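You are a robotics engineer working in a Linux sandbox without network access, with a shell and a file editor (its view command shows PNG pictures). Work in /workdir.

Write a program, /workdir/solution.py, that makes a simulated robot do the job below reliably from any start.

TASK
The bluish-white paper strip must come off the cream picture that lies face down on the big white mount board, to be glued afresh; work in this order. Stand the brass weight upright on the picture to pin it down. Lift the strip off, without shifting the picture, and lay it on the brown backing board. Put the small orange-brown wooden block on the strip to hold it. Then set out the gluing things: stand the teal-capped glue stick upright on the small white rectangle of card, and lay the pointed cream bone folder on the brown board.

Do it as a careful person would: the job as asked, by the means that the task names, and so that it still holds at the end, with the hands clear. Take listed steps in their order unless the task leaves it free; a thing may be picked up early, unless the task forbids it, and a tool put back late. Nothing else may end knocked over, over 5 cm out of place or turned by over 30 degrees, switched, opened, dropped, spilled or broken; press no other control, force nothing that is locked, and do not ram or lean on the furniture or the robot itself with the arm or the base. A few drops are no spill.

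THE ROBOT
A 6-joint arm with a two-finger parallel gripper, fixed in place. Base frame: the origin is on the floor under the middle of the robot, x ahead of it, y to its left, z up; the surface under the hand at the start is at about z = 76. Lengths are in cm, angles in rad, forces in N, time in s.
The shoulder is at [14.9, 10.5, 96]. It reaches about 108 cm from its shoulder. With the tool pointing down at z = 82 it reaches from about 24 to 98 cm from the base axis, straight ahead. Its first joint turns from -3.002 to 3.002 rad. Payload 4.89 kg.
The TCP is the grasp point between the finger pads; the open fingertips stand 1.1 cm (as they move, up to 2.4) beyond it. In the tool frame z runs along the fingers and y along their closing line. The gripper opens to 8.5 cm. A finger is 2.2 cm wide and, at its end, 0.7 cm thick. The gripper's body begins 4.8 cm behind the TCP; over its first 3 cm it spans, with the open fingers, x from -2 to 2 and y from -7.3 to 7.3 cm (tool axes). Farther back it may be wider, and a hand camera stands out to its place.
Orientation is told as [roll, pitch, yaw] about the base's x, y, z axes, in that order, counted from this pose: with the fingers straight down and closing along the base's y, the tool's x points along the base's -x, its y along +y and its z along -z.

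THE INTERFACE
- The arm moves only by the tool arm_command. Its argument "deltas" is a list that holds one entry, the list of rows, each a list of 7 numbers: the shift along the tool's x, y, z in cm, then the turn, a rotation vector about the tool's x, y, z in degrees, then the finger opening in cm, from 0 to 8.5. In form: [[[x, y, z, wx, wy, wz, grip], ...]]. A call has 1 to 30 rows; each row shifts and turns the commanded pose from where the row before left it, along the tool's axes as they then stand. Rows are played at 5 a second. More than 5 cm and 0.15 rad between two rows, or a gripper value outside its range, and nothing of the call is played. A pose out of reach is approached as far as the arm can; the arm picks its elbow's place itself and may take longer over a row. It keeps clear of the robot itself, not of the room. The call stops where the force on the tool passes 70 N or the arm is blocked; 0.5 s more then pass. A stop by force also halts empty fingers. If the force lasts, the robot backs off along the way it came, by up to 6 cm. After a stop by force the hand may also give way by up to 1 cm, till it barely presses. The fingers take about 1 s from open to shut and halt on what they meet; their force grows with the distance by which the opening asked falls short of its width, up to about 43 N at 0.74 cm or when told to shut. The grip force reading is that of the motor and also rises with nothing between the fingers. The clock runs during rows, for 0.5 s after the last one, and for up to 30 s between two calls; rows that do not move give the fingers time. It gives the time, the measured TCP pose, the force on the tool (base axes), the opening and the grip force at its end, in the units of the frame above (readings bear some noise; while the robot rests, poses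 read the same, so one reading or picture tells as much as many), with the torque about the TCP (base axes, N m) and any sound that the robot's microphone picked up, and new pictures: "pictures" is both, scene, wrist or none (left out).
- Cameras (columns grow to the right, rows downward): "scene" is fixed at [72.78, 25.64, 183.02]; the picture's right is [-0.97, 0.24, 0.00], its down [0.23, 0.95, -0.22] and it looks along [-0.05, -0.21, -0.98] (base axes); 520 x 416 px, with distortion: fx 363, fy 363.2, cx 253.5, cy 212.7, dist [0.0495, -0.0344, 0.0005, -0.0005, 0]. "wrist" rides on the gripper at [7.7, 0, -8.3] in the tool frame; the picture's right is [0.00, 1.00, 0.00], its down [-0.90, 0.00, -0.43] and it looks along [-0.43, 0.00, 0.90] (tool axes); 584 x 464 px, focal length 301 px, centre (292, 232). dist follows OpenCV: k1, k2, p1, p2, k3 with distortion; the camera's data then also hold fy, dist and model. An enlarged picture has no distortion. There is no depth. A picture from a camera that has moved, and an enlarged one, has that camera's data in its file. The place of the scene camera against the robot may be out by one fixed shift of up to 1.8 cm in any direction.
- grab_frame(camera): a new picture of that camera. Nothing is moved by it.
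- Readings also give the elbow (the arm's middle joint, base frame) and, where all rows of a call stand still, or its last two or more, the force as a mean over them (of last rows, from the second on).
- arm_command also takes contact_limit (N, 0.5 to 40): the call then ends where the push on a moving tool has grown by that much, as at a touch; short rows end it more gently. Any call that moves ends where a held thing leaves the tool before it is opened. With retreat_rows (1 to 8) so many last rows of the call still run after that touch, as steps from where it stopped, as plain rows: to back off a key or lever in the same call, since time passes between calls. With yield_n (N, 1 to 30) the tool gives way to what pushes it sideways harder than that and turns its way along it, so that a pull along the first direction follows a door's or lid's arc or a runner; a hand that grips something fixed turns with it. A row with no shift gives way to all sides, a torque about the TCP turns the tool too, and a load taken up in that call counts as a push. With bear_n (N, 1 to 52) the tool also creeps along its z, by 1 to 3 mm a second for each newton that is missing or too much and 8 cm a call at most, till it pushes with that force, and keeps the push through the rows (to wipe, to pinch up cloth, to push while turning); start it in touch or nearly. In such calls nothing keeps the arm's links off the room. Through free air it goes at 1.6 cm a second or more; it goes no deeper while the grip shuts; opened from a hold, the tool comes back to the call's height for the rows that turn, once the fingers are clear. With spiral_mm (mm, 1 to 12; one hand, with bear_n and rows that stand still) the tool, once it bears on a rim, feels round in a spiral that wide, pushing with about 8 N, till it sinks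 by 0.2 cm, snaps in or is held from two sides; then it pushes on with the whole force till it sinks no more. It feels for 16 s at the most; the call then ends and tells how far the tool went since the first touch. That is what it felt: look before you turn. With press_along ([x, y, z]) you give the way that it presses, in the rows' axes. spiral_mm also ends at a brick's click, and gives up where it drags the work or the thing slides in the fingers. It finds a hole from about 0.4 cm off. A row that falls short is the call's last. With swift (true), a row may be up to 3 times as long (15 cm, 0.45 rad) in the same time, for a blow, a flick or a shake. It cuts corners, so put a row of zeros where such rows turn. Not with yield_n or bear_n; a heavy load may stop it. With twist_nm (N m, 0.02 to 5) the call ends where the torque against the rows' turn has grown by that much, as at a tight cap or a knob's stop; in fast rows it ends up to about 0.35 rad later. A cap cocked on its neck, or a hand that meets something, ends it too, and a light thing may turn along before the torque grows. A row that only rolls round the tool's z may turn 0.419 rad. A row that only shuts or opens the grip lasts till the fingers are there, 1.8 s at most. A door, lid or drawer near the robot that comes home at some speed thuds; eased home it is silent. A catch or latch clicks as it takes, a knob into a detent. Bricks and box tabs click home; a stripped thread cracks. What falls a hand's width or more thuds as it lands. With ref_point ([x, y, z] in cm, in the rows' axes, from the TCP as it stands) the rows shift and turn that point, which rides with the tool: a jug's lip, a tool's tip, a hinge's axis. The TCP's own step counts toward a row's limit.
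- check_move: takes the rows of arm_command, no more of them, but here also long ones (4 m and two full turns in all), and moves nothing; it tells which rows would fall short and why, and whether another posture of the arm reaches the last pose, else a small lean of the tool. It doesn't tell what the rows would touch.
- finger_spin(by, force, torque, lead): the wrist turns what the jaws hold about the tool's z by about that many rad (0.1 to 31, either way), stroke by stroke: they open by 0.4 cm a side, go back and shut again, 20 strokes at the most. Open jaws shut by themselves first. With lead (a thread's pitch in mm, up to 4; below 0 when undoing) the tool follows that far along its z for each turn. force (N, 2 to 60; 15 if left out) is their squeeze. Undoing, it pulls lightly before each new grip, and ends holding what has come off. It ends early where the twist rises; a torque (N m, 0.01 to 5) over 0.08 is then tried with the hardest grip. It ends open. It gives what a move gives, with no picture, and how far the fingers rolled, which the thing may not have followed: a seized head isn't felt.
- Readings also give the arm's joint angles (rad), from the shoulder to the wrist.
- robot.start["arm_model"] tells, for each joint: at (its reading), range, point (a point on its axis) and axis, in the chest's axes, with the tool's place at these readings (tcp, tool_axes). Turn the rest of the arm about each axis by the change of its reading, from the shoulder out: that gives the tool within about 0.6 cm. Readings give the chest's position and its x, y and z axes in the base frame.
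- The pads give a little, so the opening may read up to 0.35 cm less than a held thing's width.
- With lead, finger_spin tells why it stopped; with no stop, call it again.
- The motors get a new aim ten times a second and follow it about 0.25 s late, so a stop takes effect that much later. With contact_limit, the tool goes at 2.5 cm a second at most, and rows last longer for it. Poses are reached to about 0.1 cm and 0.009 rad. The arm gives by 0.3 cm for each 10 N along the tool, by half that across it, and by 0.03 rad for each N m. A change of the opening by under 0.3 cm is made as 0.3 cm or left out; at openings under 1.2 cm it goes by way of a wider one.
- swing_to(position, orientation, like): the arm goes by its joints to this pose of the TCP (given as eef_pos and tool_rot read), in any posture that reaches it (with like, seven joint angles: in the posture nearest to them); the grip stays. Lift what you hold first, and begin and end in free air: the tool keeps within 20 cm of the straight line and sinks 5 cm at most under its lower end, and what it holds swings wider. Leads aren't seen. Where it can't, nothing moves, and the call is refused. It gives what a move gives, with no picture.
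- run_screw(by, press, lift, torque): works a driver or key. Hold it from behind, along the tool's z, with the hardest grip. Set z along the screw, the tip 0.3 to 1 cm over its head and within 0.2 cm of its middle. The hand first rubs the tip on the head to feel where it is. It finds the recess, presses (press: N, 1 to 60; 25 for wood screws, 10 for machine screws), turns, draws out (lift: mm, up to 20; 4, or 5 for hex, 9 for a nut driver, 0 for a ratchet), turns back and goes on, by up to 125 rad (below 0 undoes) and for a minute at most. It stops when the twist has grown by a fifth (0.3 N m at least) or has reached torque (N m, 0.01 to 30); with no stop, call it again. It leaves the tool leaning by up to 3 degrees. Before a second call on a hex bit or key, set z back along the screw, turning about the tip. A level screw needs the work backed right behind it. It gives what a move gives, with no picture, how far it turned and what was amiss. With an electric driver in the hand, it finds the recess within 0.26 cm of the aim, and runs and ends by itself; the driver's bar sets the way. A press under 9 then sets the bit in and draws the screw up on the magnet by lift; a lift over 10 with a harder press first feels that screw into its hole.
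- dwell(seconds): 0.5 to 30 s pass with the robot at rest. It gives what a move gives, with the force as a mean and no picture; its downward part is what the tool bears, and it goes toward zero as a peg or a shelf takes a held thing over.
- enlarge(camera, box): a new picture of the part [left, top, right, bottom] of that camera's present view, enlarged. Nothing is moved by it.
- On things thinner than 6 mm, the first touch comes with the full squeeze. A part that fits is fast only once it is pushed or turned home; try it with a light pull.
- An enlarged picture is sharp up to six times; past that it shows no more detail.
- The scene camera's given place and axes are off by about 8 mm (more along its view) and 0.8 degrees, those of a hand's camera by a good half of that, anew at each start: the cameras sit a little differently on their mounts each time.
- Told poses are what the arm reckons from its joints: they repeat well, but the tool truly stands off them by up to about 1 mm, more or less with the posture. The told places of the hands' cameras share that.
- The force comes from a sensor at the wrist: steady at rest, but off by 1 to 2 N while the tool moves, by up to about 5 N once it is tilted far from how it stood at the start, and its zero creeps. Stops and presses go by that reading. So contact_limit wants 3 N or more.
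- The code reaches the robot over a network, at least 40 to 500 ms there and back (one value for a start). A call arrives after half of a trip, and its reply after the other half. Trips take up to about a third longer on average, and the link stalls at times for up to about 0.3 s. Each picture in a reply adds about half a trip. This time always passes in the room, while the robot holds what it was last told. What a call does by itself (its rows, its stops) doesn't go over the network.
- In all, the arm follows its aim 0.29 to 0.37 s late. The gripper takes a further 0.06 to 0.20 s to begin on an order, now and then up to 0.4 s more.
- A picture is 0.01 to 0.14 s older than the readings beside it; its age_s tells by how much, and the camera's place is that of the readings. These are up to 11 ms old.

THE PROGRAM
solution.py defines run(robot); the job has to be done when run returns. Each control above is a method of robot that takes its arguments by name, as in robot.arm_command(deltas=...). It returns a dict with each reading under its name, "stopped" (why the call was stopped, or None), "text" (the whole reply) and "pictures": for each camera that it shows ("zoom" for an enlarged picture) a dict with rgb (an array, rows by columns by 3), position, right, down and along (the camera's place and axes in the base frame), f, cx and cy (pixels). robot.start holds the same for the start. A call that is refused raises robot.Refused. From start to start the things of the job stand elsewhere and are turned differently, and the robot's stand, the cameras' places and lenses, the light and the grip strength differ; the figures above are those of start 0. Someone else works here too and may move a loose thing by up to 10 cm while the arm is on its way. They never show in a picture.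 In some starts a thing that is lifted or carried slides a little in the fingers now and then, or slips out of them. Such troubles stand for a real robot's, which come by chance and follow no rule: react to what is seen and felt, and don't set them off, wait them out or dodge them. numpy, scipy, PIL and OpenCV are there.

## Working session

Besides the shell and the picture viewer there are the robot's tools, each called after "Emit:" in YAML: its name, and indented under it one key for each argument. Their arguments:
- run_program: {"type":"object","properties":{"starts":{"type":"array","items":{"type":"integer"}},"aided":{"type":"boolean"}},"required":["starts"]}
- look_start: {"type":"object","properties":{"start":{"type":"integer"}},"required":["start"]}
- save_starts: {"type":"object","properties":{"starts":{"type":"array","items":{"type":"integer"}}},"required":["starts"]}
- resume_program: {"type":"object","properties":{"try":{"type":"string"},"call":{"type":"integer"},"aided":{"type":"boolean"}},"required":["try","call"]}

Start 0 reads:
t: 0.0
eef_pos: [43.14, -13.99, 106.49]
tool_rot: [0.0, 0.0, 0.002]
ft_force: [0.0, 0.0, 0.0]
ft_torque: [0.0, 0.0, 0.0]
width: 8.53
gripper_force: 0.0
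joint angles: [-0.705, -0.271, 0.0, 2.002, 1.731, 1.571, -0.705]
elbow: [-2.2, 7.89, 136.99]
chest position: [-0.0, -0.02, 96.0]
chest axes: [[1.0, 0.0004, 0.0], [-0.0004, 1.0, 0.0], [0.0, 0.0, 1.0]]
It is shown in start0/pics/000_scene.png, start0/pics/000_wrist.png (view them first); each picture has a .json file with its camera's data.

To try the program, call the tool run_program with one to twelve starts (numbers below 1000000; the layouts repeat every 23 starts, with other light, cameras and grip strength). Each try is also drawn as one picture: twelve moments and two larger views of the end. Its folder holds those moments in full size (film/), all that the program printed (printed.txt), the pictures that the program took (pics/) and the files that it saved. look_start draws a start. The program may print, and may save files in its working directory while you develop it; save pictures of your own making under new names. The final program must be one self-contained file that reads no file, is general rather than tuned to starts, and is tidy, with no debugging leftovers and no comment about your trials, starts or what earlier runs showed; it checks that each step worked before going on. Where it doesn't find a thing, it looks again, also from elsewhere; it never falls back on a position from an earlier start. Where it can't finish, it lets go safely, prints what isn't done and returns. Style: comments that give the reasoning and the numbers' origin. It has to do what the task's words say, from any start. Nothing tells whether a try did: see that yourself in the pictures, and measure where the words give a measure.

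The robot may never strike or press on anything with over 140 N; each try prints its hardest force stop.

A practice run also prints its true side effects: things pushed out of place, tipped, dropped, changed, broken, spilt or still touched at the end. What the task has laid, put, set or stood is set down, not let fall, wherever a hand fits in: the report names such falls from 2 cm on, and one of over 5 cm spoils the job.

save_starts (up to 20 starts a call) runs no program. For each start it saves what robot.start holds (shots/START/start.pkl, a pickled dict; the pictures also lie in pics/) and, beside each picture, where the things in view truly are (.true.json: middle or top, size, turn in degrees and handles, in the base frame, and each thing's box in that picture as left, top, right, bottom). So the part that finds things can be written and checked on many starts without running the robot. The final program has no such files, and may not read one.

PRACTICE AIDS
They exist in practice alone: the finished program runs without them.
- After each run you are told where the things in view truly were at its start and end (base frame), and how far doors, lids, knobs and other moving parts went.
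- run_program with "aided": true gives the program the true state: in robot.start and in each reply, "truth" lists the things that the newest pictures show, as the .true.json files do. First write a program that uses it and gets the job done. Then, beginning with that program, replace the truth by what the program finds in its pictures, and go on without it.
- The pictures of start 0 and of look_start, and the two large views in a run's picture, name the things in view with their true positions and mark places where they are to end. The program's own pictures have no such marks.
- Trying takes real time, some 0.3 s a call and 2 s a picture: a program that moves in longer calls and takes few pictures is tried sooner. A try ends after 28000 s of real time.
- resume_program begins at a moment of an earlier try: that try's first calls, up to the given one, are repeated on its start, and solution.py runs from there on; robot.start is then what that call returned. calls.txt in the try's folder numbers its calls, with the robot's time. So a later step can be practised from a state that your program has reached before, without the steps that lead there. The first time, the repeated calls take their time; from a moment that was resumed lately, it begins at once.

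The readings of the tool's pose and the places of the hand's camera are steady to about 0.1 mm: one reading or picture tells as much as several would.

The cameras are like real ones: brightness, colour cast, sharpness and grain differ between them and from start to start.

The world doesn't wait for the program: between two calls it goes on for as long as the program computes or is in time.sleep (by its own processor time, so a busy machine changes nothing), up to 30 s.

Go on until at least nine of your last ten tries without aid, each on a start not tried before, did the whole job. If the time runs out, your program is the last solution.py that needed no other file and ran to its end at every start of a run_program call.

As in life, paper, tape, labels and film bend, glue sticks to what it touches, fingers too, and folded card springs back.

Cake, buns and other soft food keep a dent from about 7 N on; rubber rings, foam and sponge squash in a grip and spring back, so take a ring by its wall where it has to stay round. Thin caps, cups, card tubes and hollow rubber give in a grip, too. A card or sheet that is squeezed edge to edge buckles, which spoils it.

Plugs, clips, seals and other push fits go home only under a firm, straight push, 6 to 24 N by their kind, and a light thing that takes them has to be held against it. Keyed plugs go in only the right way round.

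```bash
cd /workdir; ls -laR . | head -50; cat start0/pics/*.json; nproc; python3 -c "import cv2, scipy, numpy; print(cv2.__version__, scipy.__version__, numpy.__version__)"
```

```text
.:
total 16
drwxr-xr-x  4 agent agent 4096 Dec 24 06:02 .
drwxr-xr-x 22 root  root  4096 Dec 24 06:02 ..
drwxr-xr-x  2 agent agent 4096 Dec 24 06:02 pics
drwxr-xr-x  3 agent agent 4096 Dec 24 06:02 start0

./pics:
total 8
drwxr-xr-x 2 agent agent 4096 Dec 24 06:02 .
drwxr-xr-x 4 agent agent 4096 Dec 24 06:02 ..

./start0:
total 12
drwxr-xr-x 3 agent agent 4096 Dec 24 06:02 .
drwxr-xr-x 4 agent agent 4096 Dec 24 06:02 ..
drwxr-xr-x 2 agent agent 4096 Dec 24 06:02 pics

./start0/pics:
total 624
drwxr-xr-x 2 agent agent   4096 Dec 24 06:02 .
drwxr-xr-x 3 agent agent   4096 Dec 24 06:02 ..
-rw-r--r-- 1 agent agent    273 Jan  1  1970 000_scene.json
-rw-r--r-- 1 agent agent 309055 Jan  1  1970 000_scene.png
-rw-r--r-- 1 agent agent    193 Jan  1  1970 000_wrist.json
-rw-r--r-- 1 agent agent 307213 Jan  1  1970 000_wrist.png
{"position": [72.78, 25.64, 183.02], "right": [-0.9718, 0.2357, 0.0], "down": [0.23, 0.9484, -0.2184], "along": [-0.0515, -0.2122, -0.9759], "f": 363.0, "cx": 253.5, "cy": 212.7, "fy": 363.2, "dist": [0.0495, -0.0344, 0.0005, -0.0005, 0], "model": "radial", "age_s": 0.095}{"position": [35.36, -14.09, 114.69], "right": [0.0013, 1.0, -0.0], "down": [0.9023, -0.0011, 0.4311], "along": [0.4311, -0.0006, -0.9023], "f": 301.0, "cx": 292.0, "cy": 232.0, "age_s": 0.095}2
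4.12.0 1.16.1 2.3.5
```

View /workdir/start0/pics/000_scene.png

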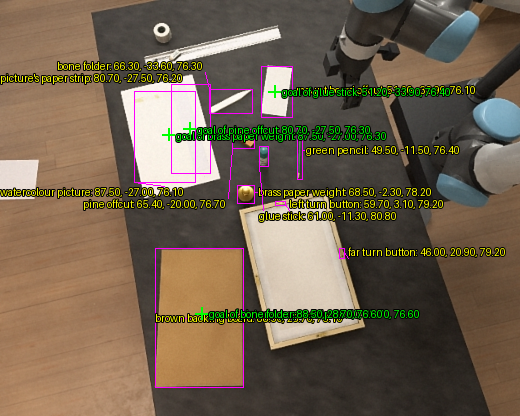

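View /workdir/start0/pics/000_wrist.png

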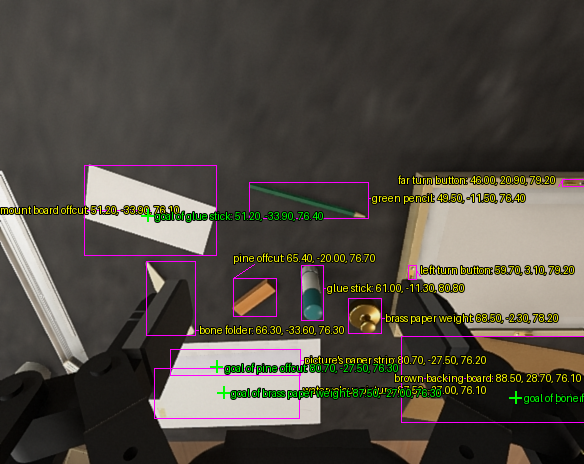

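Emit:
save_starts:
  starts: [0,1,2,3,4,5,6,7,8,9,10,11,12,13,14,15,16,17,18,19]

```text
shots/0: start.pkl, pics/000_scene.true.json, pics/000_wrist.true.json
shots/1: start.pkl, pics/000_scene.true.json, pics/000_wrist.true.json
shots/2: start.pkl, pics/000_scene.true.json, pics/000_wrist.true.json
shots/3: start.pkl, pics/000_scene.true.json, pics/000_wrist.true.json
shots/4: start.pkl, pics/000_scene.true.json, pics/000_wrist.true.json
shots/5: start.pkl, pics/000_scene.true.json, pics/000_wrist.true.json
shots/6: start.pkl, pics/000_scene.true.json, pics/000_wrist.true.json
shots/7: start.pkl, pics/000_scene.true.json, pics/000_wrist.true.json
shots/8: start.pkl, pics/000_scene.true.json, pics/000_wrist.true.json
shots/9: start.pkl, pics/000_scene.true.json, pics/000_wrist.true.json
shots/10: start.pkl, pics/000_scene.true.json, pics/000_wrist.true.json
shots/11: start.pkl, pics/000_scene.true.json, pics/000_wrist.true.json
shots/12: start.pkl, pics/000_scene.true.json, pics/000_wrist.true.json
shots/13: start.pkl, pics/000_scene.true.json, pics/000_wrist.true.json
shots/14: start.pkl, pics/000_scene.true.json, pics/000_wrist.true.json
shots/15: start.pkl, pics/000_scene.true.json, pics/000_wrist.true.json
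shots/16: start.pkl, pics/000_scene.true.json, pics/000_wrist.true.json
shots/17: start.pkl, pics/000_scene.true.json, pics/000_wrist.true.json
shots/18: start.pkl, pics/000_scene.true.json, pics/000_wrist.true.json
shots/19: start.pkl, pics/000_scene.true.json, pics/000_wrist.true.json
```

Emit:
save_starts:
  starts: [20,21,22,23,24,25,26,27,28,29,30,31,32,33,34,35,36,37,38,39]

```text
shots/20: start.pkl, pics/000_scene.true.json, pics/000_wrist.true.json
shots/21: start.pkl, pics/000_scene.true.json, pics/000_wrist.true.json
shots/22: start.pkl, pics/000_scene.true.json, pics/000_wrist.true.json
shots/23: start.pkl, pics/000_scene.true.json, pics/000_wrist.true.json
shots/24: start.pkl, pics/000_scene.true.json, pics/000_wrist.true.json
shots/25: start.pkl, pics/000_scene.true.json, pics/000_wrist.true.json
shots/26: start.pkl, pics/000_scene.true.json, pics/000_wrist.true.json
shots/27: start.pkl, pics/000_scene.true.json, pics/000_wrist.true.json
shots/28: start.pkl, pics/000_scene.true.json, pics/000_wrist.true.json
shots/29: start.pkl, pics/000_scene.true.json, pics/000_wrist.true.json
shots/30: start.pkl, pics/000_scene.true.json, pics/000_wrist.true.json
shots/31: start.pkl, pics/000_scene.true.json, pics/000_wrist.true.json
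shots/32: start.pkl, pics/000_scene.true.json, pics/000_wrist.true.json
shots/33: start.pkl, pics/000_scene.true.json, pics/000_wrist.true.json
shots/34: start.pkl, pics/000_scene.true.json, pics/000_wrist.true.json
shots/35: start.pkl, pics/000_scene.true.json, pics/000_wrist.true.json
shots/36: start.pkl, pics/000_scene.true.json, pics/000_wrist.true.json
shots/37: start.pkl, pics/000_scene.true.json, pics/000_wrist.true.json
shots/38: start.pkl, pics/000_scene.true.json, pics/000_wrist.true.json
shots/39: start.pkl, pics/000_scene.true.json, pics/000_wrist.true.json
```

```bash
cd /workdir; ls -R shots/0; cat shots/0/pics/000_scene.true.json; echo; cat shots/0/pics/000_wrist.true.json; echo; python3 -c "
import pickle
d=pickle.load(open('shots/0/start.pkl','rb'))
for k,v in d.items():
    if k=='pictures':
        for c,p in v.items():
            print(c,{a:(b if a!='rgb' else b.shape) for a,b in p.items()})
    else: print(k,':',v)
"
```

```text
shots/0:
pics
start.pkl

shots/0/pics:
000_scene.json
000_scene.png
000_scene.true.json
000_wrist.json
000_wrist.png
000_wrist.true.json
{"time_s": 0.0, "things": [{"name": "brass paper weight", "centre": [68.5, -2.3, 78.2], "size": [5.0, 5.0, 4.4], "yaw": 161.0, "tilt": 0, "foot_top_z": [76.0, 80.4], "box": [237, 185, 254, 203]}, {"name": "watercolour picture", "centre": [87.5, -27.0, 76.1], "corners": [[78.8, -13.2, 76.2], [79.9, -41.5, 76.2], [96.3, -40.8, 76.2], [95.2, -12.6, 76.2]], "top_z": 76.2, "own_corners": [[96.3, -40.8, 76.2], [95.2, -12.6, 76.2], [78.8, -13.2, 76.2], [79.9, -41.5, 76.2]], "lies_open": 1.0, "box": [134, 91, 195, 182]}, {"name": "picture's paper strip", "centre": [80.7, -27.5, 76.2], "corners": [[77.2, -12.8, 76.2], [79.5, -42.5, 76.2], [84.2, -42.1, 76.3], [81.9, -12.5, 76.3]], "top_z": 76.3, "own_corners":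 [[84.2, -42.1, 76.3], [81.9, -12.5, 76.3], [77.2, -12.8, 76.2], [79.5, -42.5, 76.2]], "lies_open": 1.0, "box": [171, 84, 210, 173]}, {"name": "brown backing board", "centre": [88.5, 28.7, 76.1], "size": [36.5, 23.4, 0.3], "yaw": -102.0, "tilt": 0, "foot_top_z": [76.0, 76.3], "box": [155, 248, 243, 387]}, {"name": "pine offcut", "centre": [65.4, -20.0, 76.7], "size": [7.5, 2.0, 1.4], "yaw": -49.0, "tilt": 0, "foot_top_z": [76.0, 77.4], "box": [232, 129, 254, 148]}, {"name": "glue stick", "centre": [61.0, -11.3, 80.8], "size": [2.5, 2.4, 9.7], "yaw": 128.0, "tilt": 0, "foot_top_z": [76.0, 85.7], "box": [259, 146, 268, 166]}, {"name": "mount board offcut", "centre": [51.2, -33.9, 76.1], "size": [8.0, 17.0, 0.1], "yaw": -21.0, "tilt": 0, "foot_top_z": [76.0, 76.1], "box": [261, 66, 292, 117]}, {"name": "bone folder", "centre": [66.3, -33.6, 76.3], "size": [15.1, 2.2, 0.6], "yaw": -163.0, "tilt": 0, "foot_top_z": [76.0, 76.6], "box": [209, 89, 252, 113]}, {"name": "green pencil", "centre": [49.5, -11.5, 76.4], "size": [17.0, 0.8, 0.7], "yaw": 74.0, "tilt": 0, "foot_top_z": [76.0, 76.7], "box": [297, 127, 302, 179]}, {"name": "left turn button", "centre": [59.7, 3.1, 79.2], "handles": [[60.2, 3.1, 79.4]], "moves": "turns", "axis": [0.0, 0.0, 1.0], "pivot": [58.5, 3.1, 79.0], "now": 0.0, "shut_open": [0.0, 90.0], "box": [275, 201, 285, 205]}, {"name": "far turn button", "centre": [46.0, 20.9, 79.2], "handles": [[46.0, 20.4, 79.4]], "moves": "turns", "axis": [0.0, 0.0, 1.0], "pivot": [46.0, 22.1, 79.0], "now": 0.0, "shut_open": [0.0, 90.0], "box": [339, 248, 344, 258]}]}
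{"time_s": 0.0, "things": [{"name": "brass paper weight", "centre": [68.5, -2.3, 78.2], "size": [5.0, 5.0, 4.4], "yaw": 161.0, "tilt": 0, "foot_top_z": [76.0, 80.4], "box": [348, 298, 381, 333]}, {"name": "watercolour picture", "centre": [87.5, -27.0, 76.1], "corners": [[78.8, -13.2, 76.2], [79.9, -41.5, 76.2], [96.3, -40.8, 76.2], [95.2, -12.6, 76.2]], "top_z": 76.2, "own_corners": [[96.3, -40.8, 76.2], [95.2, -12.6, 76.2], [78.8, -13.2, 76.2], [79.9, -41.5, 76.2]], "lies_open": 1.0, "box": [154, 368, 299, 418]}, {"name": "picture's paper strip", "centre": [80.7, -27.5, 76.2], "corners": [[77.2, -12.8, 76.2], [79.5, -42.5, 76.2], [84.2, -42.1, 76.3], [81.9, -12.5, 76.3]], "top_z": 76.3, "own_corners": [[84.2, -42.1, 76.3], [81.9, -12.5, 76.3], [77.2, -12.8, 76.2], [79.5, -42.5, 76.2]], "lies_open": 1.0, "box": [170, 349, 300, 375]}, {"name": "brown backing board", "centre": [88.5, 28.7, 76.1], "size": [36.5, 23.4, 0.3], "yaw": -102.0, "tilt": 0, "foot_top_z": [76.0, 76.3], "box": [401, 336, 584, 422]}, {"name": "pine offcut", "centre": [65.4, -20.0, 76.7], "size": [7.5, 2.0, 1.4], "yaw": -49.0, "tilt": 0, "foot_top_z": [76.0, 77.4], "box": [233, 278, 276, 316]}, {"name": "glue stick", "centre": [61.0, -11.3, 80.8], "size": [2.5, 2.4, 9.7], "yaw": 128.0, "tilt": 0, "foot_top_z": [76.0, 85.7], "box": [301, 265, 323, 320]}, {"name": "mount board offcut", "centre": [51.2, -33.9, 76.1], "size": [8.0, 17.0, 0.1], "yaw": -21.0, "tilt": 0, "foot_top_z": [76.0, 76.1], "box": [84, 165, 216, 255]}, {"name": "bone folder", "centre": [66.3, -33.6, 76.3], "size": [15.1, 2.2, 0.6], "yaw": -163.0, "tilt": 0, "foot_top_z": [76.0, 76.6], "box": [146, 261, 195, 335]}, {"name": "green pencil", "centre": [49.5, -11.5, 76.4], "size": [17.0, 0.8, 0.7], "yaw": 74.0, "tilt": 0, "foot_top_z": [76.0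, 76.7], "box": [249, 182, 368, 218]}, {"name": "left turn button", "centre": [59.7, 3.1, 79.2], "handles": [[60.2, 3.1, 79.4]], "moves": "turns", "axis": [0.0, 0.0, 1.0], "pivot": [58.5, 3.1, 79.0], "now": 0.0, "shut_open": [0.0, 90.0], "box": [408, 265, 416, 279]}, {"name": "far turn button", "centre": [46.0, 20.9, 79.2], "handles": [[46.0, 20.4, 79.4]], "moves": "turns", "axis": [0.0, 0.0, 1.0], "pivot": [46.0, 22.1, 79.0], "now": 0.0, "shut_open": [0.0, 90.0], "box": [562, 179, 584, 186]}]}
stopped : None
text : t: 0.0
eef_pos: [43.14, -13.99, 106.49]
tool_rot: [0.0, 0.0, 0.002]
ft_force: [0.0, 0.0, 0.0]
ft_torque: [0.0, 0.0, 0.0]
width: 8.53
gripper_force: 0.0
joint angles: [-0.705, -0.271, 0.0, 2.002, 1.731, 1.571, -0.705]
elbow: [-2.2, 7.89, 136.99]
chest position: [-0.0, -0.02, 96.0]
chest axes: [[1.0, 0.0004, 0.0], [-0.0004, 1.0, 0.0], [0.0, 0.0, 1.0]]
t : 0.0
eef_pos : [43.14, -13.99, 106.49]
tool_rot : [0.0, 0.0, 0.002]
ft_force : [0.0, 0.0, 0.0]
ft_torque : [0.0, 0.0, 0.0]
width : 8.53
gripper_force : 0.0
joint angles : [-0.705, -0.271, 0.0, 2.002, 1.731, 1.571, -0.705]
elbow : [-2.2, 7.89, 136.99]
chest position : [-0.0, -0.02, 96.0]
chest axes : [[1.0, 0.0004, 0.0], [-0.0004, 1.0, 0.0], [0.0, 0.0, 1.0]]
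scene {'position': array([ 72.78,  25.64, 183.02]), 'right': array([-0.9718,  0.2357,  0.    ]), 'down': array([ 0.23  ,  0.9484, -0.2184]), 'along': array([-0.0515, -0.2122, -0.9759]), 'f': 363.0, 'cx': 253.5, 'cy': 212.7, 'fy': 363.2, 'dist': array([ 0.0495, -0.0344,  0.0005, -0.0005,  0.    ]), 'model': 'radial', 'age_s': 0.095, 'rgb': (416, 520, 3)}
wrist {'position': array([ 35.36, -14.09, 114.69]), 'right': array([ 0.0013,  1.    , -0.    ]), 'down': array([ 0.9023, -0.0011,  0.4311]), 'along': array([ 4.311e-01, -6.000e-04, -9.023e-01]), 'f': 301.0, 'cx': 292.0, 'cy': 232.0, 'age_s': 0.095, 'rgb': (464, 584, 3)}
arm_model : {'at': [-0.70511, -0.27, 0.0, 2.00137, 1.73154, 1.5708, -0.70564], 'range': [[-2.96706, 2.96706], [-1.65806, 1.95477], [0.0, 0.0], [0.03491, 2.86234], [-1.15192, 4.76475], [-2.96706, 2.96706], [-3.05433, 3.05433]], 'point': [[6.0, 0.0, 0.0], [14.94, 10.51, 0.0], [14.94, 10.51, 0.0], [-2.18, 7.88, 40.96], [27.29, -17.2, 34.69], [35.52, -7.53, 34.69], [43.14, -14.01, 24.69]], 'axis': [[0.0, 0.0, 1.0], [0.6481, 0.7616, 0.0], [0.0, 0.0, 0.0], [0.6481, 0.7616, 0.0], [-0.6481, -0.7616, 0.0], [-0.7616, 0.6481, -0.0001], [0.0001, 0.0, -1.0]], 'slides': [False, False, False, False, False, False, False], 'tcp': [43.14, -14.01, 10.49], 'tool_axes': [[-1.0, -0.0005, -0.0001], [-0.0005, 1.0, 0.0], [0.0001, 0.0, -1.0]]}
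```

```bash
cd /workdir; mkdir -p tmp; python3 -c "
import pickle, numpy as np
from PIL import Image, ImageDraw
for g,rng in enumerate([range(0,12),range(12,24)]):
    im=Image.new('RGB',(520*4,416*3))
    for i,s in enumerate(rng):
        d=pickle.load(open(f'shots/{s}/start.pkl','rb'))
        a=Image.fromarray(d['pictures']['scene']['rgb']); ImageDraw.Draw(a).text((5,5),str(s),fill=(255,255,0))
        im.paste(a,((i%4)*520,(i//4)*416))
    im.save(f'tmp/scenes{g}.png')
d=pickle.load(open('shots/0/start.pkl','rb'))
Image.fromarray(d['pictures']['scene']['rgb']).resize((1560,1248),Image.LANCZOS).save('tmp/s0.png')
Image.fromarray(d['pictures']['wrist']['rgb']).resize((584*2,464*2),Image.LANCZOS).save('tmp/w0.png')
"
```

```text
(no output)
```

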